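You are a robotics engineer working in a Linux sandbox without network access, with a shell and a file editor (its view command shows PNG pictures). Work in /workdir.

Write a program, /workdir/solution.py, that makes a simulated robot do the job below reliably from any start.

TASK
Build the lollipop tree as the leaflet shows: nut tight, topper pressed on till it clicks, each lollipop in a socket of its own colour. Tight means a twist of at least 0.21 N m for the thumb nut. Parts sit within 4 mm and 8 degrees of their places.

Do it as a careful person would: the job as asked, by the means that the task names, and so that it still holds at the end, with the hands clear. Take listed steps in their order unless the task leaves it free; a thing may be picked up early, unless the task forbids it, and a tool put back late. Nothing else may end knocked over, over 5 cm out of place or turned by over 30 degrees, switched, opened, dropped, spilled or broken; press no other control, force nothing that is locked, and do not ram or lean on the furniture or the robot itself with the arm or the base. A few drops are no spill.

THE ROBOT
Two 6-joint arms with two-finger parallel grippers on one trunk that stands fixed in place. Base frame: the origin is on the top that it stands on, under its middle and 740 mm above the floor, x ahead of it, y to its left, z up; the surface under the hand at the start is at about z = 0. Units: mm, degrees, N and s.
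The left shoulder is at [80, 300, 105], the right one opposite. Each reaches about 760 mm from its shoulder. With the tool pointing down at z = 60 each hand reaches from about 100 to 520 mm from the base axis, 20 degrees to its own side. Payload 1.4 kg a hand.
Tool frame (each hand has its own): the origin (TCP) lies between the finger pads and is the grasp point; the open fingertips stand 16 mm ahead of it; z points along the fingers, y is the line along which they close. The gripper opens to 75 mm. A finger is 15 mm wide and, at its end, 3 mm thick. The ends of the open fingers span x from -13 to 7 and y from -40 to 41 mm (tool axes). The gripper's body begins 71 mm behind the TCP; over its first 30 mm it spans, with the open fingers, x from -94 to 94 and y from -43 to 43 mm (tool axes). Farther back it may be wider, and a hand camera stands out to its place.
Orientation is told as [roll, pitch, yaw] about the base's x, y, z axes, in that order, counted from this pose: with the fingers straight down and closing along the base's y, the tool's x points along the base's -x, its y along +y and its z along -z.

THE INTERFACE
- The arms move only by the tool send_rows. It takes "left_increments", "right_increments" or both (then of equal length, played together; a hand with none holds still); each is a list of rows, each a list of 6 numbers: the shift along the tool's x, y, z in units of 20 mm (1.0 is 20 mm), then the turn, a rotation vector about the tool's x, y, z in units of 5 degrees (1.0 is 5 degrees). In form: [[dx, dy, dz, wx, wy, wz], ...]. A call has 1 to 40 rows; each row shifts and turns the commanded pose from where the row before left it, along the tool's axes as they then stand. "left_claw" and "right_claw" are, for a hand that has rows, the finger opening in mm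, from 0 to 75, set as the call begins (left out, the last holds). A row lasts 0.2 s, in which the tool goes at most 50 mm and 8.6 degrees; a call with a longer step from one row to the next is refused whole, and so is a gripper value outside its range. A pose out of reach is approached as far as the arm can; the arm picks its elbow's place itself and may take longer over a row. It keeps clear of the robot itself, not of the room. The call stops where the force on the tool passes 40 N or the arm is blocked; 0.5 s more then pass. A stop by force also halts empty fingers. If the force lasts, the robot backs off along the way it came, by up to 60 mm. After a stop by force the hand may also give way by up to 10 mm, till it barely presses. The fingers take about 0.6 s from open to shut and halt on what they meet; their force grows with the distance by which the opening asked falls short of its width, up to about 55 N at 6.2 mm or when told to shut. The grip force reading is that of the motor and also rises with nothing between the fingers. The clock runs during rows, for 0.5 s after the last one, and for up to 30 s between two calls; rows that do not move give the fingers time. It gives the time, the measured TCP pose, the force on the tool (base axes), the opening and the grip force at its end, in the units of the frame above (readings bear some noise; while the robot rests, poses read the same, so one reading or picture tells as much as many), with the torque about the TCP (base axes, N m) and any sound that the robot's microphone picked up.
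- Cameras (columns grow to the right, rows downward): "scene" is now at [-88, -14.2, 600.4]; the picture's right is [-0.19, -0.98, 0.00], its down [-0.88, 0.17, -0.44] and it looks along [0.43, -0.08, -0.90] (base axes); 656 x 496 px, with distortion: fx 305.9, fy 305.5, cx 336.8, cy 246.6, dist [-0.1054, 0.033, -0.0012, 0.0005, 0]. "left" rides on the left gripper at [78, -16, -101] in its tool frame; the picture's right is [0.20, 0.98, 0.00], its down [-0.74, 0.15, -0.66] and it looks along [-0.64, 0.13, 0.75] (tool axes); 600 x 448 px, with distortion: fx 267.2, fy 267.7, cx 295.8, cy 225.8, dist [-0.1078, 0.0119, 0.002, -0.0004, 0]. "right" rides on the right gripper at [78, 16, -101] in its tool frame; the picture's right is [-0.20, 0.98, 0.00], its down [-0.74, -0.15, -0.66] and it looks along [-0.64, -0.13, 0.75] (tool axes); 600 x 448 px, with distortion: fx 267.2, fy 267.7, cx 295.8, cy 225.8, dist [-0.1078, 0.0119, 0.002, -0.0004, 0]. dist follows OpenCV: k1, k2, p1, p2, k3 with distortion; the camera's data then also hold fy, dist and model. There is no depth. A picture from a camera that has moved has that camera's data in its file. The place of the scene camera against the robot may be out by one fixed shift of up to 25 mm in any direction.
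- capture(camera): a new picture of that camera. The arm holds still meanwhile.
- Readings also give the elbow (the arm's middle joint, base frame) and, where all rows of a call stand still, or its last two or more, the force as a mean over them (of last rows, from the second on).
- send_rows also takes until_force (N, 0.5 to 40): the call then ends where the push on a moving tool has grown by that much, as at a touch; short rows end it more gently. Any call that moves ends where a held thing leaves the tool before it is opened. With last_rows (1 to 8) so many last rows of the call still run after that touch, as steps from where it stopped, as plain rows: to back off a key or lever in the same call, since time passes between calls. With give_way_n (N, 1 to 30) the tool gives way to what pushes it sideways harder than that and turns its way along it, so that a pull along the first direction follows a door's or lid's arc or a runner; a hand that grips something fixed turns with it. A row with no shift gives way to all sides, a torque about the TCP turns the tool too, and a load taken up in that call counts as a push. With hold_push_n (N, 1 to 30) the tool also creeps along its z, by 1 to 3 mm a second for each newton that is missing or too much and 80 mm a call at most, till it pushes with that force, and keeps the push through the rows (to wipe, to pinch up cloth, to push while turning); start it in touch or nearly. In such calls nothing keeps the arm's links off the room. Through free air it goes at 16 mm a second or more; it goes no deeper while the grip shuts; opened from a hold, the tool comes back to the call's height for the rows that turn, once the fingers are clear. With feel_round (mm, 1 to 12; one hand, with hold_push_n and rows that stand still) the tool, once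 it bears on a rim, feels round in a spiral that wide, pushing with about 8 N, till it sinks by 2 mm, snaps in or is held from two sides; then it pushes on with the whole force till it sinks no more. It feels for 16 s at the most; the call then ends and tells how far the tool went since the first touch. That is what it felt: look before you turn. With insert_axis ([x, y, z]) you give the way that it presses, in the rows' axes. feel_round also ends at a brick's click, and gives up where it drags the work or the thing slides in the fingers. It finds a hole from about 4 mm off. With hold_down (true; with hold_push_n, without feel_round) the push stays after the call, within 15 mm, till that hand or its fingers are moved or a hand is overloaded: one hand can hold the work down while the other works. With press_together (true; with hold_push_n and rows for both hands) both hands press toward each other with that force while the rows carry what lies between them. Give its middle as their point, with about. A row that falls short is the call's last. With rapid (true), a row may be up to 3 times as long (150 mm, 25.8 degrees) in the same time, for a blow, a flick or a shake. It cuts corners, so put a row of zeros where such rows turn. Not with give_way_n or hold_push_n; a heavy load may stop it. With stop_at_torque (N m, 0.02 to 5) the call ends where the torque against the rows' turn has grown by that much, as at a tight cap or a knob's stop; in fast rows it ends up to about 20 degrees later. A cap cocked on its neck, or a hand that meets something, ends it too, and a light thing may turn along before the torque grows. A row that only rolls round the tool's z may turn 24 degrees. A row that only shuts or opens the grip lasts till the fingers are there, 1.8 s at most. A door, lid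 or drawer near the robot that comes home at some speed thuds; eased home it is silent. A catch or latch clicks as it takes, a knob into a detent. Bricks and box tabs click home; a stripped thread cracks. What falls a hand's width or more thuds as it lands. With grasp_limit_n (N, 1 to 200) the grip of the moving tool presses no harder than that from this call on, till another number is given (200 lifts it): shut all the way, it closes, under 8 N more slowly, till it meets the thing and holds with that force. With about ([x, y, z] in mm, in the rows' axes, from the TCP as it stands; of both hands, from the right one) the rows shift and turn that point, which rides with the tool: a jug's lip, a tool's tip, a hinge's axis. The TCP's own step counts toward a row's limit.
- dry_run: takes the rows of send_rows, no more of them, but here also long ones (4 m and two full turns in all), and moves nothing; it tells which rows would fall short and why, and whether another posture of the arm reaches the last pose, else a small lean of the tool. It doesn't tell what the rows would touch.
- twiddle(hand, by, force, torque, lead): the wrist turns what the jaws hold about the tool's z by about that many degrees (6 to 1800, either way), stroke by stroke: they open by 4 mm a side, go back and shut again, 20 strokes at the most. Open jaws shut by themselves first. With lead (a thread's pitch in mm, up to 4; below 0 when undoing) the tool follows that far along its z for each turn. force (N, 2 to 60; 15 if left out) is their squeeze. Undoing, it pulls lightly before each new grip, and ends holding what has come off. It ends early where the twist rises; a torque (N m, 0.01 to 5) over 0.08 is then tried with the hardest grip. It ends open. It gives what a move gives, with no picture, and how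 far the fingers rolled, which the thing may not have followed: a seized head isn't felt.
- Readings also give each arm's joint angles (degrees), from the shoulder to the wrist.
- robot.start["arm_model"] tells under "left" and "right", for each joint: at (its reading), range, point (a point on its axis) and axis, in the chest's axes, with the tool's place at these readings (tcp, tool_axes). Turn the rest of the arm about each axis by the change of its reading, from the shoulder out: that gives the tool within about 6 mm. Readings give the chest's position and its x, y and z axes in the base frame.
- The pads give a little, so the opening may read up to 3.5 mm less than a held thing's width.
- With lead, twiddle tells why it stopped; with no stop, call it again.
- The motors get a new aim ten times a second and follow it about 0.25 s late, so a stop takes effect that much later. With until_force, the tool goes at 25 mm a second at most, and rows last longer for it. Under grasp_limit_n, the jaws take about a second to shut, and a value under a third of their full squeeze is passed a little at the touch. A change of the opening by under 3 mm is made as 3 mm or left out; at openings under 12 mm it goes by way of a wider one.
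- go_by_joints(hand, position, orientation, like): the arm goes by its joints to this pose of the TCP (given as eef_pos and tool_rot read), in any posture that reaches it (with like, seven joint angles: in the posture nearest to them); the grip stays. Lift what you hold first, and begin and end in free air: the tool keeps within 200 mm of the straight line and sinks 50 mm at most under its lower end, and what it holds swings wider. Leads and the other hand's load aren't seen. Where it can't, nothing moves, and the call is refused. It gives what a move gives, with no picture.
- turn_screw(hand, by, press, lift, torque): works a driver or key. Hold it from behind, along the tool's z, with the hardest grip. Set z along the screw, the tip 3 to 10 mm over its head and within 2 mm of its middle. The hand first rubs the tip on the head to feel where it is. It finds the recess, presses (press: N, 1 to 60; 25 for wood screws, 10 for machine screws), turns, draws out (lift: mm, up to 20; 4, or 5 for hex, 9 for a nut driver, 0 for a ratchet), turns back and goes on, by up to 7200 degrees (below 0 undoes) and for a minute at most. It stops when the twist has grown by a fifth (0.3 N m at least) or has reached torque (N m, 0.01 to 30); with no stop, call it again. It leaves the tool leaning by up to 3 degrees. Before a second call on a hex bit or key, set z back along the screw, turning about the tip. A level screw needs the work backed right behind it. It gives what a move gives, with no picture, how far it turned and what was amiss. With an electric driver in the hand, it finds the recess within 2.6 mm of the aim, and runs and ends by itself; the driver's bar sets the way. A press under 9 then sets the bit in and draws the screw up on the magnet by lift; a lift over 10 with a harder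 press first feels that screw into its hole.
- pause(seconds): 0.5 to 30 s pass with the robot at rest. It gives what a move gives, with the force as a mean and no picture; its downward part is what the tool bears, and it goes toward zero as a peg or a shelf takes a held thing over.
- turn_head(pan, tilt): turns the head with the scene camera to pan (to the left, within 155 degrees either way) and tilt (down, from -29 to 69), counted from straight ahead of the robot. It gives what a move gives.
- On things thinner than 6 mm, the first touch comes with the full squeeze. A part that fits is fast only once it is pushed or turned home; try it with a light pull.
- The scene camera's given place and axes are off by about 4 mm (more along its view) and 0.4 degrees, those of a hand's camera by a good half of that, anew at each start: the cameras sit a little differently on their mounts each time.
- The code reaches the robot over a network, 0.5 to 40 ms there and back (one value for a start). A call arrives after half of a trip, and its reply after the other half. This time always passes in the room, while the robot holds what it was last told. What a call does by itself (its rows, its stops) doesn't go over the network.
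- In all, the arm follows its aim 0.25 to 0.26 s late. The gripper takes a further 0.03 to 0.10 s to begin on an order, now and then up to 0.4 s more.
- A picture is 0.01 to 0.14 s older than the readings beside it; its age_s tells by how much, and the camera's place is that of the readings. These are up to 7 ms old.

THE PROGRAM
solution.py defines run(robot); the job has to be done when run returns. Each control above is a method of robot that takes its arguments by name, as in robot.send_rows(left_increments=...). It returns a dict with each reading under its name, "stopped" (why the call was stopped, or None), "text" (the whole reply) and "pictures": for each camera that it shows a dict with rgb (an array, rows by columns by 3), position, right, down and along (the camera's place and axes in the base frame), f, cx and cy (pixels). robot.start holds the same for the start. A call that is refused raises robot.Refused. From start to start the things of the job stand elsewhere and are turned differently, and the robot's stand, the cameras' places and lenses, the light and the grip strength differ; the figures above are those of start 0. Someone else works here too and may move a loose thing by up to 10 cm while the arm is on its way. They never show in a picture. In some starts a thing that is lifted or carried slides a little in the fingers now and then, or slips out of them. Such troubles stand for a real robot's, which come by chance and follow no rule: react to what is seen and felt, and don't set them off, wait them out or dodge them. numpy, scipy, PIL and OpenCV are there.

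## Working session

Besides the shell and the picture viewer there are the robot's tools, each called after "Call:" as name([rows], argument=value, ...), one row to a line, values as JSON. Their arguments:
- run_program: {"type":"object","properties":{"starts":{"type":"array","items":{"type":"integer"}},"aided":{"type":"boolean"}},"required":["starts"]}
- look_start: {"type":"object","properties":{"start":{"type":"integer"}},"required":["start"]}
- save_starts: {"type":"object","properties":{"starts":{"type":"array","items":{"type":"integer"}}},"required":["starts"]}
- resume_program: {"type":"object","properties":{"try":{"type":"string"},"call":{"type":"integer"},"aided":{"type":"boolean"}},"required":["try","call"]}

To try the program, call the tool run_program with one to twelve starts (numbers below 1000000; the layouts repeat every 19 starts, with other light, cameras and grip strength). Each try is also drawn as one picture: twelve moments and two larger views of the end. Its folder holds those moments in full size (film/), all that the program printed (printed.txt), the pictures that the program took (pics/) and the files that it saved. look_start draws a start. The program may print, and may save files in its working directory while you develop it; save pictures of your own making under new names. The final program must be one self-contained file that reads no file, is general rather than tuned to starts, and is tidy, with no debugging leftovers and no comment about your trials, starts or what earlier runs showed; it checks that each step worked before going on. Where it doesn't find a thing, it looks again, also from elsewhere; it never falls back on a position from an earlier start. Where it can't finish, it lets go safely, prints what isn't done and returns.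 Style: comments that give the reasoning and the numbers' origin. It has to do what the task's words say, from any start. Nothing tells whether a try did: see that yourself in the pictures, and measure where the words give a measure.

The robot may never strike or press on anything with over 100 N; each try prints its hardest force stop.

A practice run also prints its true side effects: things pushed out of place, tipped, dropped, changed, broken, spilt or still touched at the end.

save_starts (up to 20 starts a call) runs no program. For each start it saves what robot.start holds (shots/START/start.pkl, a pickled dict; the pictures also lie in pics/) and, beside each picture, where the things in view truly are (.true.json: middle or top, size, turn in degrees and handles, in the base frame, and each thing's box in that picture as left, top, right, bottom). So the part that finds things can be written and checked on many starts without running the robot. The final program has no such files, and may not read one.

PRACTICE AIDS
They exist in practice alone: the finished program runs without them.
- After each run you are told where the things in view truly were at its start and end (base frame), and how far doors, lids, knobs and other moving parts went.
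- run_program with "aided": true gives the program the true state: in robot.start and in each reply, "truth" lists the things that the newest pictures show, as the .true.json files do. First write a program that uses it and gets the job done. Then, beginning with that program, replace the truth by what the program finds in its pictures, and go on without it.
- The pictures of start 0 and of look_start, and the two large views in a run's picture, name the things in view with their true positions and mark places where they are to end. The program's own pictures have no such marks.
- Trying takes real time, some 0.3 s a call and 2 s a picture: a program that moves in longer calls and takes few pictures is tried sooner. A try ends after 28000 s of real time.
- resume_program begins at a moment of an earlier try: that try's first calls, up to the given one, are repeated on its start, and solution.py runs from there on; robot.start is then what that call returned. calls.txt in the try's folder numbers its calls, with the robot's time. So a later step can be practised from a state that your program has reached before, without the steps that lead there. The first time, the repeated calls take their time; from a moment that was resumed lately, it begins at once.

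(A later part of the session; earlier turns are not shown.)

```bash
cd /workdir; cat src/70_workplace.py src/75_planning.py
```

```text
# ----------------------------------------------------------------------------------------------
# The workplace
# ----------------------------------------------------------------------------------------------

TABLE_HALF = np.array([417, 620])
PARKED = np.array([0, -25, 75, 65, 0, 0.0])  # folded back, with the hand half a metre up


def kit():
    """The loose parts that the leaflet lists."""
    colours = ("red", "yellow") * 4 + ("green", "purple", "orange") * 2
    return [tier("large tier"), tier("small tier"), sleeve("short sleeve"), sleeve("long sleeve"), nut(), topper(),
            *map(lollipop, colours)]


def slab(height):
    return Thing("slab", [block(np.eye(4), (4000, 4000, 2 * height))], np.eye(4))


class Workplace:
    """What is known of the table and of all that is on it."""

    def __init__(self, robot):
        self.arms = [Arm(robot, name) for name in ("left", "right")]
        self.arms[0].partner, self.arms[1].partner = self.arms[::-1]
        self.head, self.rng = Head(robot, self.arms), np.random.default_rng(0)
        self.room, self.things = [], []  # what can't move; what lies loose
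        self.tree = []  # the base and the parts that are on it

    def known(self, without=()):
        return [thing for thing in self.room + self.things + self.tree if thing not in without]

    def hands(self):
        """The arms and their loads, as things that hide others."""
        return [arm.as_seen() for arm in self.arms] + [arm.held for arm in self.arms if arm.load]

    def space(self, arm, more=()):
        """An arm's room as things stand, with its load and the other arm."""
        return Space(arm, [*self.known(), *more, arm.partner.as_thing()], load=arm.load)

    def travel(self, arm, q):
        """Takes an arm to a posture, over the height of any lying thing that may have been moved."""
        if spare(q, 0.1) < -2:
            raise Trouble("a place is out of the arm's reach")
        arm.way_back = None
        ends = arm.balls(np.array([arm.q, q]), Space(arm, [], load=arm.load).hand)
        lowest = (ends[0][..., 2] - ends[1]).min()
        self.space(arm, [slab(min(35, lowest - 2))] if lowest > 5 else []).go(q)

    def park(self, but=None):
        """Folds the arms back. One that shuts the other in goes first."""
        for arm in self.arms:
            if arm is not but and np.abs(arm.q - PARKED).max() > 5:
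                try:
                    self.travel(arm, PARKED)
                except NoWay:
                    self.travel(arm.partner, PARKED)
                    self.travel(arm, PARKED)

    def on_table(self, points, margin=0):
        """Whether points lie on the table, and not under or behind the leaflet."""
        inside = (np.abs(carry(inverse(self.table), points)[..., :2]) < TABLE_HALF - margin).all(-1)
        for thing in self.things:
            if thing.kind == "leaflet":
                local = carry(inverse(thing.pose), points)
                inside &= (local[..., 0] < -8 - margin) | (np.abs(local[..., 1]) > thing.solids[0].half[1] + margin)
        return inside

    def find_furniture(self, views, margin):
        """The table with the walls at its far and left edges, the base and the leaflet."""
        self.things, self.tree = [], [find_large(base(), views, [], norm(GRID - 300 * X) < 400)]
        if not self.tree[0]:
            raise Trouble("the base isn't in sight")
        # The base stands near the table's middle; that tells this table from its neighbour.
        _, self.table = best_place(from_above(views, ["wood"], 0)[0], TABLE_HALF, yaws=range(-4, 5), rim=40,
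                                   allowed=norm(GRID - self.tree[0].place) < 50)
        walls = [block(shift((TABLE_HALF[0] + 500 - margin, 0, 0)), (1000, 4000, 4000)),
                 block(shift((0, TABLE_HALF[1] + 500 - margin, 0)), (4000, 1000, 4000)),
                 block(shift((0, -TABLE_HALF[1] - 650 + margin, 0)), (4000, 1000, 700))]  # the next table's things
        self.room = trunk([arm.foot for arm in self.arms], 12) + [Thing("wall", [wall], self.table) for wall in walls]
        found = find_large(leaflet(), views, self.room, self.on_table(GRID) & (GRID[..., 0] > self.tree[0].place[0] + 80))
        if not found:
            raise Trouble("the leaflet isn't in sight")
        self.things.append(found)

    def missing(self):
        """The parts of the kit whose place isn't known."""
        parts = kit()
        for thing in self.things + self.tree + [arm.load for arm in self.arms if arm.load]:
            parts = [part for part in parts if part is not next((p for p in parts if p.name == thing.name), None)]
        return parts

    def find_parts(self, views, allowed=True):
        """Adds those of the missing things that these views show."""
        allowed = allowed & self.on_table(GRID)
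        racks = [thing for thing in map(rack, (192, 144)) if all(thing.name != other.name for other in self.things)]
        for thing in [part for part in self.missing() if "tier" in part.kind]:
            found = find_large(thing, views, self.known(), allowed)
            self.things += [turn_by_hole(found, nearest_views(views, found.place, 4))] if found else []
        # Either rack may pass for the other, so the better match goes first.
        for thing in sorted(racks, key=lambda thing: -spot_large(thing, views, self.known(), allowed)[0]):
            found = find_large(thing, views, self.known(), allowed)
            self.things += [found] if found else []
        small = [part for part in self.missing() if "tier" not in part.kind]
        for _, thing in find_small(small, views, self.known(), allowed) if small else []:
            if any(part.name == thing.name for part in self.missing()):
                self.things.append(thing)

    def overview(self, arm, most, more):
        """Hand camera views of an arm's side of the table, from postures that differ in every joint."""
        views, cells = [snap(arm)], GRID[::10, ::10] + 10 * Z
        cells = cells[self.on_table(cells) & (cells[..., 0] > 0)]
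        q = self.rng.uniform([-110, -30, 40, 30, -45, -110], [110, 60, 130, 82, 45, 110], (12000, 6))
        cameras = arm.tool(q) @ views[0].mount
        good = np.flatnonzero((spare(q) > 5) & (cameras[:, 2, 2] < -0.65) & (cameras[:, 2, 3] < 400))
        good = good[self.space(arm, more).gap(q[good]) > 15][:700]
        q, cameras = q[good], cameras[good]
        local = carry(inverse(cameras), cells)
        # A cell counts where it is in the picture, near enough and seen from more than 36 degrees up.
        shown = (sample(views[0].free, views[0].lens.pixels(local), False) * np.clip((650 - norm(local)) / 250, 0, 1)
                 * (norm(local) < 1.7 * cameras[:, 2, 3:]))
        own_side, count, chosen = 1 / (1 + np.exp(-arm.side * cells[:, 1] / 80)), np.zeros(len(cells)), []
        while len(chosen) < min(most, len(q)):
            gain = shown @ (own_side * (0.6**count + 0.02)) + 1e-6
            if chosen:
                gain *= np.minimum(1, norm((q[:, None] - q[chosen]) / [75, 45, 45, 38, 45, 105]).min(1))
            chosen.append(gain.argmax())
            count += shown[chosen[-1]]
        while chosen:
            k = chosen.pop(np.argmin(norm(q[chosen] - arm.q)))
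            try:
                self.space(arm, more).go(q[k])
                views.append(snap(arm))
            except Trouble:
                continue
        self.space(arm, more).go(PARKED)
        return views

    def viewpoints(self, arm, points, distances, elevations, more=()):
        """Postures in which an arm's camera has all these points in its picture, with the camera's place at each."""
        n, view = 50000, arm.last_view
        up = np.radians(self.rng.uniform(*elevations, n))[:, None]
        ahead = heading(self.rng.uniform(0, 360, n)) * np.cos(up) - Z * np.sin(up)
        eyes = np.mean(points, 0) - ahead * self.rng.uniform(*distances, (n, 1))
        cameras = frame(eyes, ahead + self.rng.normal(size=(n, 3)) * 0.3, self.rng.normal(size=(n, 3)))
        q = arm.joints(cameras @ inverse(view.mount))
        free = cv2.erode(unhidden(view.lens, view.mount, arm.opening, 3), np.ones((41, 41)), borderValue=0)
        good = (spare(q) > 4) & sample(free, view.lens.pixels(carry(inverse(cameras), points)), False).all(1)
        q, eyes = q[good][:500], eyes[good][:500]
        clear = self.space(arm, [slab(35), *more]).gap(q) > 14
        return q[clear], eyes[clear]

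    def look_at(self, point, n, distances=(150, 220), elevations=(35, 85), arms=None):
        """Up to n close views of a point from each arm that can get them, from different sides."""
        views, tried = [], []
        for arm in arms or self.arms:
            self.park(but=arm)
            q, eyes = self.viewpoints(arm, [point], distances, elevations)
            for _ in range(min(n, len(q))):
                apart = np.min([angle(eyes - point, eye - point) for eye in tried] + [np.full(len(q), 50)], 0)
                best = (apart - norm((q - arm.q) * LEVERS) / 60).argmax()
                tried.append(eyes[best])
                try:
                    self.travel(arm, q[best])
                    views.append(snap(arm))
                except Trouble:
                    continue
        return views

    def survey(self):
        """Looks over the table, calibrates the arms and cameras by what they see, and finds all things."""
        self.head.mount = np.zeros(6)
        for arm in self.arms:  # straight up and back from where they wait, which is clear of everything
            arm.forget()
            arm.sweep([arm.q - [0, 25, 0, 0, 0, 0], np.r_[arm.q[0], PARKED[1:]]])
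        views = [self.head.look(pan) for pan in (40, -40, 0)]
        # The head's camera may be out by 25 mm. Till the things are known, the arms keep above a
        # lollipop that stands in its rack, and wide of the post and the leaflet.
        self.find_furniture(views, 25)
        unknown = [slab(100), Thing("post", [rod(0 * Z, 160 * Z, 50)], self.tree[0].pose),
                   Thing("leaflet", [block(turn(1, 22) @ shift((80, 0, 160)), (210, 490, 330))], self.things[0].pose)]
        for arm in self.arms:
            views += self.overview(arm, 12, unknown)
        self.calibration = Calibration(self.arms, self.head, views)
        self.calibration.by_spots()
        for reaches in ((8, 5, 3, 2), (3, 1.5)):
            self.find_furniture(views, 5)
            self.find_parts(views)
            miss = self.calibration.by_things([t for t in self.tree + self.things if t.kind not in ("leaflet", "rack")], reaches)
        if miss > 1:
            raise Trouble("the cameras' pictures don't agree with one another")

    def gone(self, thing, views):
        """Whether these views have a clear sight of a thing's place, and it isn't there."""
        views = [view for view in nearest_views(views, middle_of(thing), 4) if view.scale(thing.place) > 0.45]
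        fit = refit(thing, views, self.known([thing]), (4, 2))
        return fit.count.sum() >= 25 and max(belief(thing, fit), fit.quality * ("tier" not in thing.kind)) < 0.2

    def update(self, views):
        """Takes things that have gone off the map, and enters those that the views show."""
        if views:
            gone = [thing for thing in self.things if thing.kind != "leaflet" and self.gone(thing, views)]
            self.things = [thing for thing in self.things if thing not in gone]
            self.find_parts(views, np.any([view.sees(GRID) for view in views], 0))
            # No search goes after a rack, so the arms keep clear of its old place till they know a new one.
            self.things += [t for t in gone if t.kind == "rack" and all(t.name != other.name for other in self.things)]

    def search(self, near=None):
        """Looks for the missing things: round a point, then on the tree, then over the whole table."""
        if near is not None:
            views = []
            for arm in sorted(self.arms, key=lambda arm: norm(arm.foot - near)):
                views += self.look_at(near, 3, (240, 330), (50, 85), [arm]) if len(views) < 3 else []
            self.update(views)
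        if self.missing() and len(self.tree) > 2:  # it may have fallen onto a tier
            self.update(self.look_at(self.tree[0].place + 90 * Z, 3, (220, 290), (30, 70)))
        if self.missing():
            self.park()
            views = [self.head.look(pan) for pan in (40, -40, 0)]
            for arm in self.arms:
                views += self.overview(arm, 7, [slab(100)])
            self.update(views)


# ----------------------------------------------------------------------------------------------
# Choosing how to hold a thing
# ----------------------------------------------------------------------------------------------

TURNS = turn(2, np.arange(0, 360, 10.0))
FLIP = turn(0, 180)
LEAST_GAP = 1.5  # the hand's balls are that much too large in places
HOVER = 62  # from this height a thing is looked at, and to this it is lifted: it clears a rack's hole
LIFTS = np.array([0, 18, 40, HOVER])
TILTS = (-30, -20, -12, 12, 20, 26, 32)  # upright, the hand's body would be over the hole, in the post's way
BODY, STICK = 0, -1  # the solids by which a thing may be taken


def hold(thing, slant):
    """A thing's pose in the tool frame, with its axis slanting by this angle from the fingers to the camera."""
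    if thing.kind in STALKED:  # a lollipop's head lies 13 mm over the table, and the tips stay 3.5 mm over it
        return shift((-2.5, 0, 6 if thing.kind == "lollipop" else 3)) @ turn(1, slant)
    # The tips reach 13 mm down a sleeve, and to 2.5 mm over the table or the tier's disc.
    floor = max(HEIGHTS[thing.kind] - 13, 6 if "tier" in thing.kind else 2.5)
    tilt = np.radians(180 - slant)
    return shift((-1, 0, 10)) @ turn(1, slant) @ shift(-(floor + 5.5 * np.cos(tilt) + 4 * abs(np.sin(tilt))) * Z)


def holds(thing):
    """The holds in which a thing can be fitted, and what each costs (as mm of gap).

    A stick has to point to the camera's side, to be seen, and the nearer it lies to the fingers'
    line, the less of its tip's place is lost when the ball turns in the pads. The steepest holds
    on a ring serve for one that has fallen over.
    """
    if thing.kind in STALKED:
        slants = np.array([48, 53, 58, 64, 71])
        return np.array([hold(thing, slant) for slant in slants]), np.abs(slants - 54) / 6
    tilts = np.array(TILTS + (-52, -42, 42, 52) * (thing.kind in RINGS))
    return np.array([hold(thing, 180 - tilt) for tilt in tilts]), np.abs(tilts) / 12 + 5 * (np.abs(tilts) > 40)


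def stances(thing):
    """The thing's pose, with a round one's x turned downward; a ring also end for end."""
    if "tier" in thing.kind:
        return thing.pose[None]
    pose = frame(thing.place, thing.axis, X if abs(thing.axis[2]) > 0.9 else -Z)
    return np.array([pose, end_for_end(thing.at(pose))] if thing.kind in RINGS else [pose])


def end_for_end(thing):
    return thing.pose @ shift(HEIGHTS[thing.kind] * Z) @ FLIP


def handles(thing):
    return (BODY, STICK) if thing.kind == "lollipop" else (BODY,)


def racked(thing):
    return thing.kind == "lollipop" and thing.axis[2] < -0.85


def wedged_in(thing, others):
    """The rack in whose wood a lollipop's stick is wedged, well beside any hole; or None."""
    for other in others if racked(thing) else []:
        if other.kind == "rack" and other.distance(end_of(thing)) < 0:
            entry = carry(inverse(other.pose), [thing.place + thing.axis * (RACK_TOP - thing.place[2]) / thing.axis[2]])[0]
            if norm((entry[:2] + other.solids[0].half[0] * X[:2]) % RACK_CELL - RACK_CELL / 2) > 6:
                return other
    return None


def approaches(grasps, out):
    """For any array of grasp poses, the poses by which the hand comes to each and leaves it."""
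    return shift(LIFTS[:, None] * out[..., None, :]) @ grasps[..., None, :, :]


def rest_of(thing, part):
    """What the fingers have to miss on the thing that they take by this part."""
    solids = thing.solids[:STICK] if part == STICK else thing.solids[1 if thing.kind in STALKED else 2:]
    return [Thing("rest", solids, thing.pose)] if solids else []


def fitting_grasps(thing, poses):
    """For any array of a thing's poses, the tool's in each hold and at each turn about its axis."""
    return poses[..., None, None, :, :] @ TURNS @ inverse(holds(thing)[0])[:, None]


def any_grasps(thing, part):
    """All the ways to take a thing that will do for laying it down elsewhere."""
    pose = stances(thing)[0]
    if part == STICK:  # the tips reach 4 mm past it
        held = np.array([shift((-1, 0, 11.5)) @ turn(1, slant) @ shift(-along * Z)
                         for slant in (-130, -110, -90, -70, -50, 50, 70, 90, 110, 130) for along in (33, 44, 55, 66)])
        return (pose @ TURNS @ inverse(held)[:, None]).reshape(-1, 4, 4)
    grasps = [fitting_grasps(thing, pose)]
    if racked(thing):
        grasps.append(pose @ TURNS @ inverse(np.array([hold(thing, slant) for slant in (-70, -50, -25, 0, 25)]))[:, None])
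    elif thing.kind in STALKED:  # a ball is the same from all sides; a finger that leans sideways can't reach as deep
        held = np.array([shift((0, 0, 3.5 * (roll != 0))) @ hold(thing, 180 - tilt) @ turn(0, roll)
                         for tilt in range(-60, 46, 15) for roll in (-24, -12, 0, 12, 24)])
        grasps.append(shift(thing.place) @ turn(2, bearing(thing.axis)) @ TURNS @ inverse(held)[:, None])
    return np.concatenate(grasps).reshape(-1, 4, 4)


def askew(thing, grasps, part):
    """What grasps cost whose pads don't bear squarely on the band round a lying ball."""
    if thing.kind not in STALKED or racked(thing):
        return 0
    return 20 * np.abs(grasps[..., 2, 1]) + 6 * np.abs(grasps[..., :3, 1] @ thing.axis) + 7 * (part == STICK)


class Goal:
    """Where a thing belongs: its pose on a part of the tree, and from what height over that it begins.

    A part on the post may be let go a little early, to slide the rest, where the post's top would
    meet the hand. mark is the solid on the same part by which a stalk's end is lined up.
    """

    def __init__(self, thing, parent, pose, start, slides=(0,), mark=None):
        self.thing, self.parent, self.pose, self.start, self.slides, self.mark = thing, parent, pose, start, slides, mark

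    @property
    def seat(self):
        return self.parent.pose @ self.pose

    @property
    def out(self):
        return self.seat[:3, 2] * (-1 if self.thing.kind in STALKED else 1)

    def at(self, height):
        return shift(np.asarray(height, float)[..., None] * self.out) @ self.seat

    def height_of(self, thing):
        return (thing.place - self.seat[:3, 3]) @ self.out

    def rate(self, space, held, turns=TURNS):
        """For each hold and each turn about the thing's axis, a score (-99 if it won't do) and the slide."""
        scores, slides = np.full((len(held), len(turns)), -99.0), np.zeros((len(held), len(turns)))
        for slide in self.slides:
            heights = np.linspace(slide, self.start + 8, 2 + int((self.start + 8 - slide) / 22))
            gaps = space.way_gap(self.at(heights) @ (turns @ inverse(held)[:, None])[:, :, None], scores < 0)
            score = np.where(gaps > LEAST_GAP, np.minimum(gaps, 12) + (40 - slide) / 5, -99)
            slides[score > scores], scores = slide, np.maximum(score, scores)
        return scores, slides
```

```bash
cd /workdir; cat src/80_handling.py
```

```text
# ----------------------------------------------------------------------------------------------
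# Taking things and putting them down
# ----------------------------------------------------------------------------------------------

class Handling(Workplace):
    """The workplace, with the means to move what lies loose on it."""

    def __init__(self, robot):
        super().__init__(robot)
        self.play = 12  # the fingers open at least this much wider than the thing
        self.failed = []  # grasps that came to nothing
        self.searched = None  # the place round which things were last looked for

    def clearances(self, arm, thing, grasps, part, play, wanted=True):
        """For any array of grasps, the least gap round the hand and the way by which it lifts the thing.

        That way is straight up, or else back along the fingers; from a rack it is along the stick.
        """
        others, balls = self.known([thing]), load_balls(thing)
        space, obstacles = Space(arm, others + rest_of(thing, part), width_of(thing, part) + play), Obstacles(others)
        touching = min(0, obstacles.gap(balls[None, :, :3], balls[:, 3])[0]) - 1.5
        gaps, outs = np.full(grasps.shape[:-2], -99.0), np.zeros(grasps.shape[:-2] + (3,))
        for out in [-thing.axis] if racked(thing) else [Z, -grasps[..., :3, 2]]:
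            out = np.broadcast_to(out, outs.shape)
            gap = space.way_gap(approaches(grasps, out), wanted & (gaps < 3) & (out[..., 2] > 0.3))
            for lift in LIFTS[1:]:
                good = gap > 0
                gap[good] -= 99 * (obstacles.gap(balls[:, :3] + lift * out[good][:, None], balls[:, 3]) < touching)
            outs[gap > gaps], gaps = out[gap > gaps], np.maximum(gap, gaps)
        return gaps, outs

    def grasp_scores(self, arm, thing, grasps, part, wanted=True):
        """A score for each grasp: by how clear the hand is, and how unlike it is to those that failed."""
        gaps, outs = self.clearances(arm, thing, grasps, part, self.play, wanted)
        scores = np.where(gaps > LEAST_GAP, 2 * np.minimum(gaps, 6), -99) - askew(thing, grasps, part) - 2 * (outs[..., 2] < 1)
        for failed in self.failed:
            alike = np.exp(2 * (np.sum(grasps[..., :3, :3] * failed[:3, :3], (-1, -2)) - 3))  # 1/e at 40 degrees
            scores -= 12 * alike * (norm(grasps[..., :3, 3] - failed[:3, 3]) < 25)
        return scores

    def fitting_scores(self, goal, more=()):
        """For each arm, how well the goal is reached in each hold and turn of the grasp."""
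        held, costs = holds(goal.thing)
        rated = []
        for arm in self.arms:
            scores = goal.rate(Space(arm, self.known() + list(more), width_of(goal.thing) + 10), held)[0]
            if "tier" in goal.thing.kind:  # its hole fits the post in two ways
                scores = np.maximum(scores, np.roll(scores, len(TURNS) // 2, 1))
            else:  # any turn will do; the fewer are clear, the less the hold may differ from the one meant
                scarce = np.array([0, 30, 12, 4, 1, 0])[np.minimum((scores > 0).sum(1), 5)]
                scores = (scores.max(1) - scarce)[:, None] + np.zeros(len(TURNS))
            rated.append(scores - costs[:, None])
        return rated

    def best_grasp(self, things, rated):
        """Arm, thing and pose of the best grasp from which one of the things can be fitted; or None."""
        best, plan = -40, None
        for thing, (arm, fitting) in product(things, zip(self.arms, rated)):
            grasps = fitting_grasps(thing, stances(thing))
            scores = self.grasp_scores(arm, thing, grasps, BODY, fitting > -40) + fitting
            if scores.max() > best:
                best, plan = scores.max(), (arm, thing, grasps[np.unravel_index(scores.argmax(), scores.shape)])
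        return plan

    def free_spots(self, thing, rated, n=1500):
        """Poses in which a thing could lie clear of all others, and what each is worth as its next place."""
        places = self.rng.uniform([70, -520, 0], [520, 520, 0], (n, 3))
        poses = shift(places) @ turn(2, self.rng.uniform(0, 360, n)) @ laid_flat(thing.at(turn(1, 90 * (thing.kind in STALKED))))
        balls = load_balls(thing.at(np.eye(4)))
        middles = carry(poses, balls[:, :3])
        room = Obstacles(self.known([thing])).gap(middles, balls[:, 3])
        poses = poses[(room > 18) & self.on_table(middles, 50).all(1)][:250]
        # A place where no arm can take it for fitting is worth the more, the nearer it is to both.
        worth = -20 - np.max([norm(poses[:, :3, 3] - arm.foot) for arm in self.arms], 0) / 10
        turns = slice(18, 19) if thing.kind in STALKED else slice(0, None, 3)  # a lying stick is taken from above
        if rated is None:  # it will wait there while the tree grows
            worth -= np.maximum(0, 220 - norm(poses[:, :3, 3] - self.tree[0].place)) / 2
        for arm, fitting in zip(self.arms, rated or []):
            space = Space(arm, self.known([thing]), width_of(thing) + 24)
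            gaps = space.way_gap(approaches(fitting_grasps(thing, poses)[:, :, turns], Z), fitting[:, turns] > -40)
            # Two holds that will do leave some room for it to roll.
            scores = np.sort(np.where(gaps > 4, 2 * np.minimum(gaps, 6) + fitting[:, turns], -99).reshape(len(poses), -1))
            worth = np.maximum(worth, (2 * scores[:, -1] + np.maximum(scores[:, -2], 0)) / 3)
        cramped = np.max([np.maximum(0, 200 - norm(poses[:, :3, 3] - t.place)) for t in self.room if t.kind == "trunk"], 0)
        return poses, worth - cramped / 12 - norm(poses[:, :3, 3] - thing.place) / 100

    def laying_plan(self, arm, thing, width, held, spots):
        """For each way that a thing is held (tool poses in its frame) and each spot, the tool's pose and a score."""
        space = Space(arm, self.known([thing]), width + 10)
        if thing.kind in STALKED:  # it may lie on any side: the one that keeps the hand off the table and upright
            rolls = turn(2, np.arange(0, 360, 3.0))
            tools = spots[0] @ rolls[:, None] @ held
            lowest = (carry(tools, space.hand[:, :3])[..., 2] - space.hand[:, 3]).min(-1)
            held = rolls[(np.minimum(lowest, 3) - 10 * tools[..., 2, 2]).argmax(0)] @ held
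        poses = spots @ held[:, None]
        gaps = space.way_gap(approaches(poses, Z))
        return poses, np.where(gaps > 0, 2 * np.minimum(gaps, 6), -999)

    def best_shift(self, thing, rated):
        """Score, arm and grasp for laying a thing where it is better taken, with the spots and their worth."""
        spots, worth = self.free_spots(thing, rated)
        best, plan = -300, None
        for arm, part in product(self.arms if len(spots) else [], handles(thing)):
            grasps = any_grasps(thing, part)
            scores = self.grasp_scores(arm, thing, grasps, part)
            good = np.argsort(-scores - self.rng.uniform(0, 3, len(scores)))[:16]
            good = good[scores[good] > -40]
            near = np.argsort(-np.where(norm(spots[:, :3, 3] - arm.foot) < 480, worth, -999))[:50]
            if len(good):
                laying = self.laying_plan(arm, thing, width_of(thing, part), inverse(thing.pose) @ grasps[good], spots[near])[1]
                total = scores[good] + (laying + worth[near]).max(1)
                if total.max() > best:
                    best, plan = total.max(), ((arm, thing, grasps[good[total.argmax()]], part), spots, worth)
        return best, plan

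    def reach(self, arm, pose):
        """Takes a hand to the pose from which it goes straight into a tight place, and comes back to."""
        self.park(but=arm)
        self.travel(arm, arm.joints(pose))
        arm.way_back = pose, arm.width + 10 if arm.load else arm.opening

    def finds_as_known(self, thing, view):
        """Places a thing anew by a close view. If it or a neighbour has gone, it looks for them instead."""
        fit = refit(thing, [view], self.known([thing]), (6, 3, 1.2))
        sure, pose = belief(thing, fit), fit.pose
        if thing.kind in STALKED and sure < 0.6 and not rests(thing):
            sure, pose = surest([(sure, pose), fit_stalk(thing, [view], self.known([thing]))])
        log("seen", thing.name, sure, pose[:3, 3] - thing.place)
        # A neighbour that has gone from its place may now lie under the fingers.
        fresh = self.searched is not None and norm(self.searched - thing.place) < 5
        neighbours = [t for t in self.things if t is not thing and t.kind not in ("leaflet", "rack") and norm(t.place - thing.place) < 220]
        lost = [t for t in neighbours if not fresh and self.gone(t, [view])] + [thing] * int(sure < 0.4)
        self.searched = thing.place if lost else None
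        if lost:
            log("lost", [t.name for t in lost])
            self.things = [t for t in self.things if t not in lost]
            self.search(lost[-1].place * [1, 1, 0])
        else:
            thing.pose = pose
        return not lost

    def pick(self, arm, thing, grasp, part=BODY):
        """Takes a thing and lifts it; tells whether it did."""
        width, before = width_of(thing, part), thing.pose
        rooms = [(play, *self.clearances(arm, thing, grasp[None], part, play)) for play in (26, 20, self.play)]
        play, _, (out,) = max(rooms, key=lambda room: min(room[0] / 2, room[1][0] + 4))
        if abs(arm.opening - width - play) > 1:
            arm.claw(width + play)
        self.failed.append(grasp)
        self.reach(arm, shift(HOVER * out) @ grasp)
        if not self.finds_as_known(thing, snap(arm)):
            return False
        after = thing.pose if "tier" in thing.kind else frame(thing.place, thing.axis, before[:3, 0])
        grasp = after @ inverse(before) @ grasp
        if norm(grasp[:3, 3] - self.failed[-1][:3, 3]) > 3 and self.clearances(arm, thing, grasp[None], part, play)[0][0] < 0:
            return False
        arm.way_back = shift(HOVER * out) @ grasp, arm.opening
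        there = not arm.line(shift(7 * out) @ grasp) and arm.settle(grasp, (0, 0, 8))
        if there:
            arm.claw(0)
        log("shut", there, part, out, arm.opening, step_of(inverse(grasp) @ arm.pose), arm.force)
        self.things.remove(thing)
        if not there or not max(1, width - 4.5) < arm.opening < width + 3:
            arm.back_out()
            self.search(thing.place * [1, 1, 0])
            return False
        load = thing.at(inverse(arm.pose) @ thing.pose)
        if part == BODY:  # the fingers have drawn it to their middle
            load.pose = shift(-middle_of(load) * Y) @ load.pose
        if thing.kind in RINGS and load.axis[2] > 0:
            load.pose = end_for_end(load)
        arm.load, arm.width = load, width
        self.failed.pop()
        arm.back_out()
        return True

    def measure_load(self, arm, views):
        """Finds how the held thing sits in the fingers; tells how sure that is."""
        held, others = arm.held, self.things + self.tree
        if held.kind in STALKED:
            sure, pose = fit_stalk(held, views, others + [arm.as_seen()], arm.pose[:3, 1])
        else:
            if held.kind == "nut":  # over the white tier its wall mirrors that, and only its face looks like brass
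                held.solids = [rod((HEIGHTS["nut"] - 0.6) * Z, HEIGHTS["nut"] * Z, width_of(held) / 2, "brass")]
            fit = Fit(held, views, (2, 1, 2, 2, 4, 3), (4, 2, 1), others, arm.pose)
            sure, pose = belief(held, fit), fit.pose
        log("held", sure, (inverse(arm.pose) @ pose - arm.load.pose)[:3, 3], step_of(inverse(arm.pose) @ pose @ inverse(arm.load.pose))[3:], arm.opening)
        if sure > 0.3:
            arm.load.pose = inverse(arm.pose) @ pose
        return sure

    def lay_down(self, arm, spots, worth):
        """Lays the held thing at the best of the spots; from a little higher if the fingers would meet the table."""
        thing = arm.held
        for drop in (0.5, 6, 15) if len(spots) else ():
            poses, scores = self.laying_plan(arm, thing, arm.width, inverse(arm.load.pose)[None], shift(drop * Z) @ spots)
            if scores.max() > 0:
                break
        else:
            raise Trouble(f"there is no room to lay the {thing.name} down")
        pose = poses[0, (scores[0] + worth).argmax()]
        self.reach(arm, shift(HOVER * Z) @ pose)
        arm.line(shift(7 * Z) @ pose, 8)
        arm.settle(pose, middle_of(arm.load), 1.0)
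        thing.pose, arm.load = laid_flat(arm.held), None
        self.things.append(thing)
        arm.back_out()
        log("laid", self.things[-1].place, drop)

    def shift_aside(self, things, rated):
        """Lays one of the things where it is better taken; tells whether there was a grasp for that.

        If need be, it makes do with less room round the fingers and less distance from the robot itself.
        """
        usual = self.room, self.play
        tight = trunk([arm.foot for arm in self.arms], 2) + [t for t in self.room if t.kind != "trunk"], 7
        for self.room, self.play in usual, tight:
            try:
                _, plan = max([self.best_shift(thing, rated) for thing in things] + [(-999, None)], key=lambda plan: plan[0])
                taken = plan and self.pick(*plan[0])
            finally:
                self.room, self.play = usual
            if taken:
                self.lay_down(plan[0][0], *plan[1:])
            if plan:
                return True
        return False

    def holding_plan(self, thing, rack):
        """The arm that holds a rack down while the other works on this lollipop in it; its pose and force."""
        half, stick = rack.solids[0].half[:2], carry(inverse(rack.pose), [thing.place])[0, :2]
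        spots = self.rng.uniform(-1, 1, (60000, 2)) * (half - 18)
        points = carry(rack.pose, np.c_[spots, np.full(len(spots), RACK_TOP)])
        ahead, roll = self.rng.normal(size=(2, len(spots), 3))
        poses = frame(points, ahead * [0.8, 0.8, 0] - Z, roll) @ shift(-FINGERTIP)
        # The share of the press that holds the stick's place down, against tipping over any edge.
        share = np.minimum((half + spots) / (half + stick), (half - spots) / (half - stick)).min(1)
        other_hand = Thing("hand", [rod(0 * Z, 55 * Z, 45), rod(50 * Z, 300 * Z, 112)], shift(thing.place))
        holder = max(self.arms, key=lambda arm: norm(arm.foot - thing.place))  # the nearer arm has the harder part
        q = holder.joints(poses)
        lead = holder.lead(q, -Z, points)
        # An arm whose aim is 90 mm off counts as blocked.
        force = np.minimum(12, 78 / norm((forward(q + lead, holder.side) - forward(q, holder.side))[:, :3, 3]))
        scores = np.minimum(share * force, 3.5) * np.minimum(norm(spots - stick), 70)
        good = np.flatnonzero((spare(q) > 3) & (spare(q + lead * force[:, None]) > 0) & (poses[:, 2, 2] < -0.58))
        good = good[np.argsort(-scores[good])][:3000]
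        good = good[Space(holder, [other_hand], 0).way_gap(shift([8 * Z]) @ poses[good, None]) > 4]
        good = good[Space(holder, self.known(), 0).way_gap(shift([8 * Z, 45 * Z]) @ poses[good, None]) > 4]
        if not len(good):
            raise Trouble("no hand can hold the rack down")
        log("hold", stick, spots[good[0]], share[good[0]], force[good[0]], poses[good[0], :3, 2])
        return holder, poses[good[0]], force[good[0]]

    def work_loose(self, thing, rack):
        """Draws a wedged lollipop out of its rack, and lays it down.

        The wood grips the stick with about 10 N, and the rack weighs 1.5. So one hand holds the rack,
        and the other twists the stick to and fro: while it turns, a light pull draws it out.
        """
        holder, pose, force = self.holding_plan(thing, rack)
        arm, held = holder.partner, shift((-6, 0, -5)) @ turn(1, 10)  # deep in the fingers, or it would work out of them
        swings = turn(2, 30 * np.sin(np.linspace(0, 2 * np.pi, 29)))
        holder.claw(0)
        self.reach(holder, shift(45 * Z) @ pose)
        holder.line(shift(10 * Z) @ pose)
        holder.settle(shift(3 * Z) @ pose, FINGERTIP)
        rest = shift(-2 * Z) @ holder.aim
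        # The fingers close along the rack's length: that way the stick tips easily, and they keep it upright.
        turns = frame(thing.place, thing.axis, rack.pose[:3, 1]) @ turn(2, [0, 180, 10, -10, 170, 190, 20, -20, 160, 200])
        ways = turns[:, None] @ swings[::7] @ inverse(held)
        gaps = Space(arm, self.known([thing]) + [holder.as_seen()], 45).way_gap(np.concatenate([ways, shift(30 * Z) @ ways], 1))
        log("twister", gaps)
        if gaps.max() < 12:
            raise Trouble("no hand has room to twist the wedged lollipop")
        grasp = ways[(gaps >= 12).argmax(), 0]
        arm.claw(45)
        self.travel(arm, arm.joints(shift(30 * Z) @ grasp))
        arm.way_back = shift(30 * Z) @ grasp, 45
        for _ in range(3):  # a stop by force also ends the press, so it then begins anew
            if holder.press(rest, -force * Z, FINGERTIP):
                break
            thing.pose = refit(thing, [snap(arm)], self.known([thing])).pose
            grasp = frame(thing.place, thing.axis, (grasp @ held)[:3, 0]) @ inverse(held)
            arm.line(shift(7 * Z) @ grasp)
            arm.settle(grasp)
            arm.claw(0)
            for _ in range(12):
                thing.pose = shift((arm.pose @ held)[:3, 3]) @ frame(np.zeros(3), thing.axis, (grasp @ held)[:3, 0])
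                log("twist", end_of(thing), arm.force, arm.torque * 10, arm.opening, np.array(arm.reply[holder.name + "_wrist_force"]), np.array(arm.reply[holder.name + "_eef_pos"]), tru(arm.robot, thing.name, thing.place))
                if end_of(thing)[2] > RACK_TOP + 6 or arm.opening < width_of(thing) - 5:
                    break
                stopped = arm.follow(shift(10 * Z) @ thing.pose @ swings @ inverse(held))  # 10 mm ahead, it pulls with 4 N
                snap(arm)
                if stopped:
                    log("stopped", stopped[:80])
                    break
            if end_of(thing)[2] > RACK_TOP + 6 and arm.opening > width_of(thing) - 5:
                self.things.remove(thing)
                arm.load, arm.width = thing.at(held), width_of(thing)
                arm.way_back = shift(25 * Z) @ arm.pose, 45
                break
            arm.back_out()
            arm.way_back = shift(30 * Z) @ grasp, 45
        arm.back_out()
        holder.press(rest, 0 * Z, FINGERTIP)
        holder.back_out()
        rack.pose = refit(rack, [snap(arm), snap(holder)], self.hands(), (12, 6, 3, 1.5)).pose
        log("rack", rack.place, bearing(rack.pose[:3, 0]))
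        if not arm.load:
            raise Trouble("the wedged lollipop doesn't come out of its rack")
        self.measure_load(arm, [arm.last_view])
        self.lay_down(arm, *self.free_spots(arm.held, None))

    def walled_in(self):
        """The lollipops, and the topper, that no hand could take once the tree is up."""
        crown = Thing("crown", [rod(40 * Z, 145 * Z, 108), rod(145 * Z, 215 * Z, 80)], self.tree[0].pose)
        near = [thing for thing in self.things if thing.kind in STALKED and norm(thing.place - crown.place) < 260]
        self.room.append(crown)
        walled = [thing for thing in near if all(self.grasp_scores(arm, thing, any_grasps(thing, part), part).max() < -20
                                                 for arm, part in product(self.arms, handles(thing)))]
        self.room.remove(crown)
        return walled

    def fetch(self, goal):
        """Gets the goal's part into a hand, held so that it can be fitted; gives that arm."""
        rated = self.fitting_scores(goal)
        if max(scores.max() for scores in rated) < -40:
            raise Trouble(f"no hand can reach the place of the {goal.thing.name}")
        for _ in range(8):
            things = [thing for thing in self.things if thing.name == goal.thing.name]
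            plan = self.best_grasp(things, rated)
            if not things:
                self.search()
                if not any(thing.name == goal.thing.name for thing in self.things):
                    break
            elif plan:
                if self.pick(*plan):
                    return plan[0]
            elif not self.shift_aside(things, rated):
                neighbours = [t for t in self.things if t not in things and t.kind not in ("rack", "leaflet")
                              and any(norm(t.place - thing.place) < 130 for thing in things)]
                if not self.shift_aside(neighbours, None):
                    break
        raise Trouble(f"the {goal.thing.name} couldn't be found or taken")
```

```bash
cd /workdir; cat src/90_job.py; cat dev/hook.py dev/full.py dev/e13.py dev/e14.py
```

```text
# ----------------------------------------------------------------------------------------------
# The job
# ----------------------------------------------------------------------------------------------

class Job(Builder):
    """The steps in the leaflet's order, each checked, and tried again where it failed."""

    TRIES = 5

    def __init__(self, robot):
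        super().__init__(robot)
        self.undone = ["the sleeves and tiers", "the nut", "the topper", "the lower lollipops", "the upper lollipops"]

    def free_hands(self):
        """Backs both hands out and lays down what they hold."""
        for arm in self.arms:
            arm.back_out()
        for arm in self.arms:
            if arm.load:
                self.lay_down(arm, *self.free_spots(arm.held, None))

    def recover(self):
        """Gets back to empty hands, and to knowing where the tree and the loose parts are."""
        near = min((arm.pose[:3, 3] for arm in self.arms), key=lambda place: place[2]) * [1, 1, 0]
        self.free_hands()
        self.measure_tree()
        if self.missing():
            self.search(near)

    def attempt(self, step, *arguments):
        failed = False
        for _ in range(self.TRIES):
            try:
                if failed:
                    self.recover()
                return step(*arguments)
            except (Trouble, ValueError) as trouble:  # the second is a fit that had nothing to go by
                print(f"Trying again: {trouble}.")
                log("TROUBLE", trouble, [(f.name, f.lineno) for f in _tb.extract_tb(trouble.__traceback__)][1:])
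                failed, reason = True, str(trouble)
        raise Trouble(reason)

    def confirm(self, goal, views):
        """Whether a part sits in its seat; where these views don't show that, it looks from elsewhere."""
        return views and self.sits(goal, views) or self.sits(goal, self.look_at(goal.seat[:3, 3], 2, (170, 240), (20, 60)))

    def fit(self, goal):
        """Gets a part into its seat, and sees that it is there."""
        views = (self.plant if goal.thing.kind in STALKED else self.slip_on)(goal)
        # The short sleeve is red on red and can't be seen; the height of the tier on it tells.
        if goal.thing.kind != "short sleeve" and self.confirm(goal, views) is False:
            self.tree.pop()
            raise Trouble(f"the {goal.thing.name} isn't in its seat")
        ck(self, goal.thing.kind.replace(" ", ""))

    def make_room(self):
        """Lays aside what would be out of reach later."""
        for _ in range(8):
            if not self.shift_aside(self.walled_in(), None):
                break

    def stack(self):
        """The sleeves and the tiers."""
        self.attempt(self.make_room)
        self.attempt(self.measure_post)
        z = HEIGHTS["base"]
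        for thing in sleeve("short sleeve"), tier("large tier"), sleeve("long sleeve"), tier("small tier"):
            self.attempt(self.fit, Goal(thing, self.tree[0], shift(z * Z), STUD_TOP + 5 - z, (0, 12, 25, 40)))
            z += HEIGHTS[thing.kind]

    def fasten(self):
        """The nut."""
        self.attempt(self.fit, Goal(nut(), self.tree[0], shift(THREAD_TOP * Z), STUD_TOP + 4 - THREAD_TOP, (0, 12)))
        self.attempt(self.screw, Goal(nut(), self.tree[0], shift(STACK_TOP * Z), STUD_TOP + 8 - STACK_TOP))
        self.attempt(self.measure_tree)
        ck(self, "tight")

    def crown(self):
        """The topper. Its place is given on the upper tier, which the cameras can see, and lined up by the nut."""
        upper, thing = self.tiers[1], topper()
        hub = HEIGHTS[upper.kind]
        pose = shift(Z * (hub + STUD_TOP - STACK_TOP - TOPPER_DEPTH + length_of(thing))) @ FLIP
        mark = rod(Z * hub, Z * (hub + HEIGHTS["nut"]), width_of(nut()) / 2, "brass")
        goal = Goal(thing, upper, pose, TOPPER_DEPTH + 4, mark=mark)

        def set_and_press():
            if self.tree[-1].kind == "topper" and self.confirm(goal, []) is False:  # a failed press took it off
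                self.tree.pop()
            if self.tree[-1].kind != "topper":
                self.fit(goal)
            self.press_topper()

        self.attempt(set_and_press)
        self.attempt(self.measure_tree)
        ck(self, "pressed")

    def empty_sockets(self, goals):
        """Those of the goals whose seats are empty when the tree is looked at from round about."""
        self.measure_tree()
        views = self.look_at(self.tiers[1].place, 3, (200, 260), (30, 65))
        empty = [goal for goal in goals if self.sits(goal, views) is False and self.confirm(goal, []) is False]
        self.tree = [thing for thing in self.tree if all(norm(thing.place - goal.seat[:3, 3]) > 10 for goal in empty)]
        return empty

    def fill(self, tier):
        """A tier's lollipops; gives the goals that are left. One that fails doesn't hold up the others."""
        goals = left = self.socket_goals(tier)
        for _ in range(2):
            for goal in left:
                try:
                    self.attempt(self.fit, goal)
                except Trouble as trouble:
                    print(f"Leaving it for now: {trouble}.")
                    self.attempt(self.recover)
            left = self.attempt(self.empty_sockets, goals)
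            if not left:
                break
        return left

    def build(self):
        for tries_left in (2, 1, 0):
            try:
                self.survey()
                break
            except Trouble:
                if not tries_left:
                    raise
        if self.missing():
            self.search()
        ck(self, "survey")
        for step in self.stack, self.fasten, self.crown:
            step()
            self.undone.pop(0)
        for thing in self.tiers:
            left = self.fill(thing)
            self.undone.pop(0)
            self.undone += [f"a {goal.thing.name} in the {thing.name}" for goal in left]

    def finish(self):
        """Lets go of everything and takes the hands clear, as far as that can be done."""
        for step in self.free_hands, self.park:
            try:
                step()
            except Trouble as trouble:
                print(f"While clearing the hands: {trouble}.")
        print("Not done: " + "; ".join(self.undone) if self.undone else "The tree is built.")


def main(robot):
    job = Job(robot)
    try:
        job.build()
    except Trouble as trouble:
        print(f"Giving up: {trouble}.")
    finally:
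        job.finish()


# ---- dev only ----
import pickle as _pk, time as _tm, os as _os, traceback as _tb
np.set_printoptions(linewidth=200, suppress=True, precision=1)
_CAP, _BAD = [6000, 9], [0]
class Spy:
    def __init__(s, robot):
        s._r = robot; s.start = robot.start; s.Refused = robot.Refused; s.n = 0; s.log = [('start', {}, s._lite(robot.start))]; s.truth = {}; s.t0=_tm.time(); s._see(robot.start)
    def _see(s, r):
        if r.get('truth'): s.truth = r['truth']
    def _lite(s, r):
        r = dict(r)
        if r.get('pictures'): r['pictures'] = {k: {a: b for a, b in p.items() if a != 'rgb'} for k, p in r['pictures'].items()}
        return r
    def __getattr__(s, name):
        if name.startswith('_'): raise AttributeError(name)
        def call(**kw):
            if _tm.time() - s.t0 > _CAP[0] or _BAD[0] > _CAP[1]: raise KeyboardInterrupt('dev cap')
            r = getattr(s._r, name)(**kw); s.n += 1; s.log.append((name, kw, s._lite(r))); s._see(r)
            return r
        return call
    def dump(s): _pk.dump(s.log, open('log.pkl', 'wb'))
class _P(_pk.Pickler):
    def persistent_id(s, o):
        if isinstance(o, Spy): return 'robot'
        if isinstance(o, type) and globals().get(o.__name__) is o and o.__name__ not in ('Rotation',): return o.__name__
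Arm.girth = 0.0; View.links = []
def ck_load(f, robot=None):
    class U(_pk.Unpickler):
        def persistent_load(s, n): return robot if n == 'robot' else globals()[n]
    import gzip
    w = U(open(f, 'rb')).load(); w.head.arms = w.arms; w.arms[0].partner, w.arms[1].partner = w.arms[::-1]; return w
def ck(w, name):
    r = w.head.robot; w.dev = None; f = f'ck_{r.n}_{name}.pkl'; cal = getattr(w, 'calibration', None)
    if cal: del w.calibration
    _P(open(f, 'wb')).dump(w)
    log(f, 'clock', round(max(a.reply['clock'] for a in w.arms)), 'real', round(_tm.time() - r.t0))
def _resume(robot):
    if robot.start.get('clock', 0) == 0 and 'left_eef_pos' in robot.start and not _os.path.exists('/workdir/dev/resume.txt'): return None
    f = open('/workdir/dev/resume.txt').read().strip(); w = ck_load('/workdir/runs/' + f, robot); robot.n = int(f.split('ck_')[1].split('_')[0]); return w
def run(robot):
    robot = Spy(robot); _R.append(robot)
    try: experiment(robot, _resume(robot))
    except KeyboardInterrupt: print('dev cap')
    except Exception: print(_tb.format_exc()[-500:])
    finally: robot.dump()
_R = []
def log(*a): _BAD[0] += a[0] == 'TROUBLE'; print(_R[0].n if _R else '', *[round(float(x), 2) if isinstance(x, (float, np.floating)) else x for x in a], file=open('log.txt', 'a'))
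def tru(robot, name, near):
    c = [t for t in robot.truth if t['name'] == name]
    t = min(c, key=lambda t: norm(np.array(t['centre']) - near)) if c else None
    return t and (np.array(t['centre']), t.get('yaw'), t.get('tilt'))
def extra(arm): return [l for l in arm.reply['text'].split('\n') if l and not l.startswith(('left_', 'right_', 'clock', 'chest', 'head')) and 'allow a turn' not in l]
def dump(w, name, *a):
    w.dev = a; r = w.head.robot; cal = w.__dict__.pop('calibration', None); _P(open(f'ck_{r.n}_{name}.pkl', 'wb')).dump(w)
def experiment(robot, w):
    import resource
    main(robot); log('end', round(_tm.time() - robot.t0), 'cpu', round(_tm.process_time()), 'rss', resource.getrusage(0).ru_maxrss // 1000)
def experiment(robot, w):
    if w is None:
        w = Job(robot); w.survey(); ck(w, 'survey')
    w.play = 12; w.searched = None; w.failed = []
    for a in w.arms: a.width = 0; a.aim = a.read
    for t in list(w.things):
        r = wedged_in(t, w.things)
        if r:
            log('rack', r.place, bearing(r.pose[:3, 0]))
            w.work_loose(t, r)
    w.park()
def experiment(robot, w):
    if w is None:
        w = Job(robot); w.survey(); ck(w, 'survey')
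    w.play = 12; w.searched = None; w.failed = []
    for a in w.arms: a.width = 0; a.aim = a.read
    thing = [t for t in w.things if wedged_in(t, w.things)][0]; rack = wedged_in(thing, w.things); self = w
    arm = w.arms[0]; held = shift((-6, 0, -5)) @ turn(1, 10)
    swings = turn(2, 30 * np.sin(np.linspace(0, 2 * np.pi, 29)))
    turns = frame(thing.place, thing.axis, rack.pose[:3, 1]) @ turn(2, [0, 180, 10, -10, 170, 190, 20, -20, 160, 200])
    ways = turns[:, None] @ swings[::7] @ inverse(held)
    gaps = Space(arm, self.known([thing]), 45).way_gap(np.concatenate([ways, shift(30 * Z) @ ways], 1))
    grasp = ways[(gaps >= 12).argmax(), 0]; log('gaps', gaps)
    arm.claw(45); w.reach(arm, shift(40 * Z) @ grasp)
    def look():
        v = snap(arm); f = refit(rack, [v], [thing], (12, 6, 3, 1.5)); rack.pose = f.pose; f2 = refit(thing, [v], [rack]); thing.pose = f2.pose
        entry = carry(inverse(rack.pose), [thing.place + thing.axis * (RACK_TOP - thing.place[2]) / thing.axis[2]])[0]
        off = (entry[:2] + rack.solids[0].half[0] * X[:2]) % RACK_CELL - RACK_CELL / 2
        log('look', f.quality, rack.place, bearing(rack.pose[:3, 0]), f2.quality, off, thing.axis * 57, tru(robot, thing.name, thing.place))
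        return off
    for k in range(4):
        off = look()
        if norm(off) < 4: break
        grasp = frame(thing.place, thing.axis, (grasp @ held)[:3, 0]) @ inverse(held)
        arm.way_back = shift(40 * Z) @ grasp, 45
        arm.line(shift(7 * Z) @ grasp); arm.settle(grasp); arm.claw(0)
        start = arm.pose @ held; way = -rack.pose[:3, 0] * np.sign(off[0])
        for j in range(4):
            stopped = arm.follow(shift(-5 * Z + way * (6 + 6 * j)) @ start @ swings @ inverse(held)); snap(arm)
            log('twist', stopped and stopped[:70], (arm.pose @ held - start)[:3, 3], arm.force, arm.torque * 10, arm.opening, tru(robot, thing.name, thing.place))
            if stopped or (arm.pose @ held - start)[:3, 3] @ way > abs(off[0]) + 3: break
        arm.back_out()
    look()
    w.park()
```

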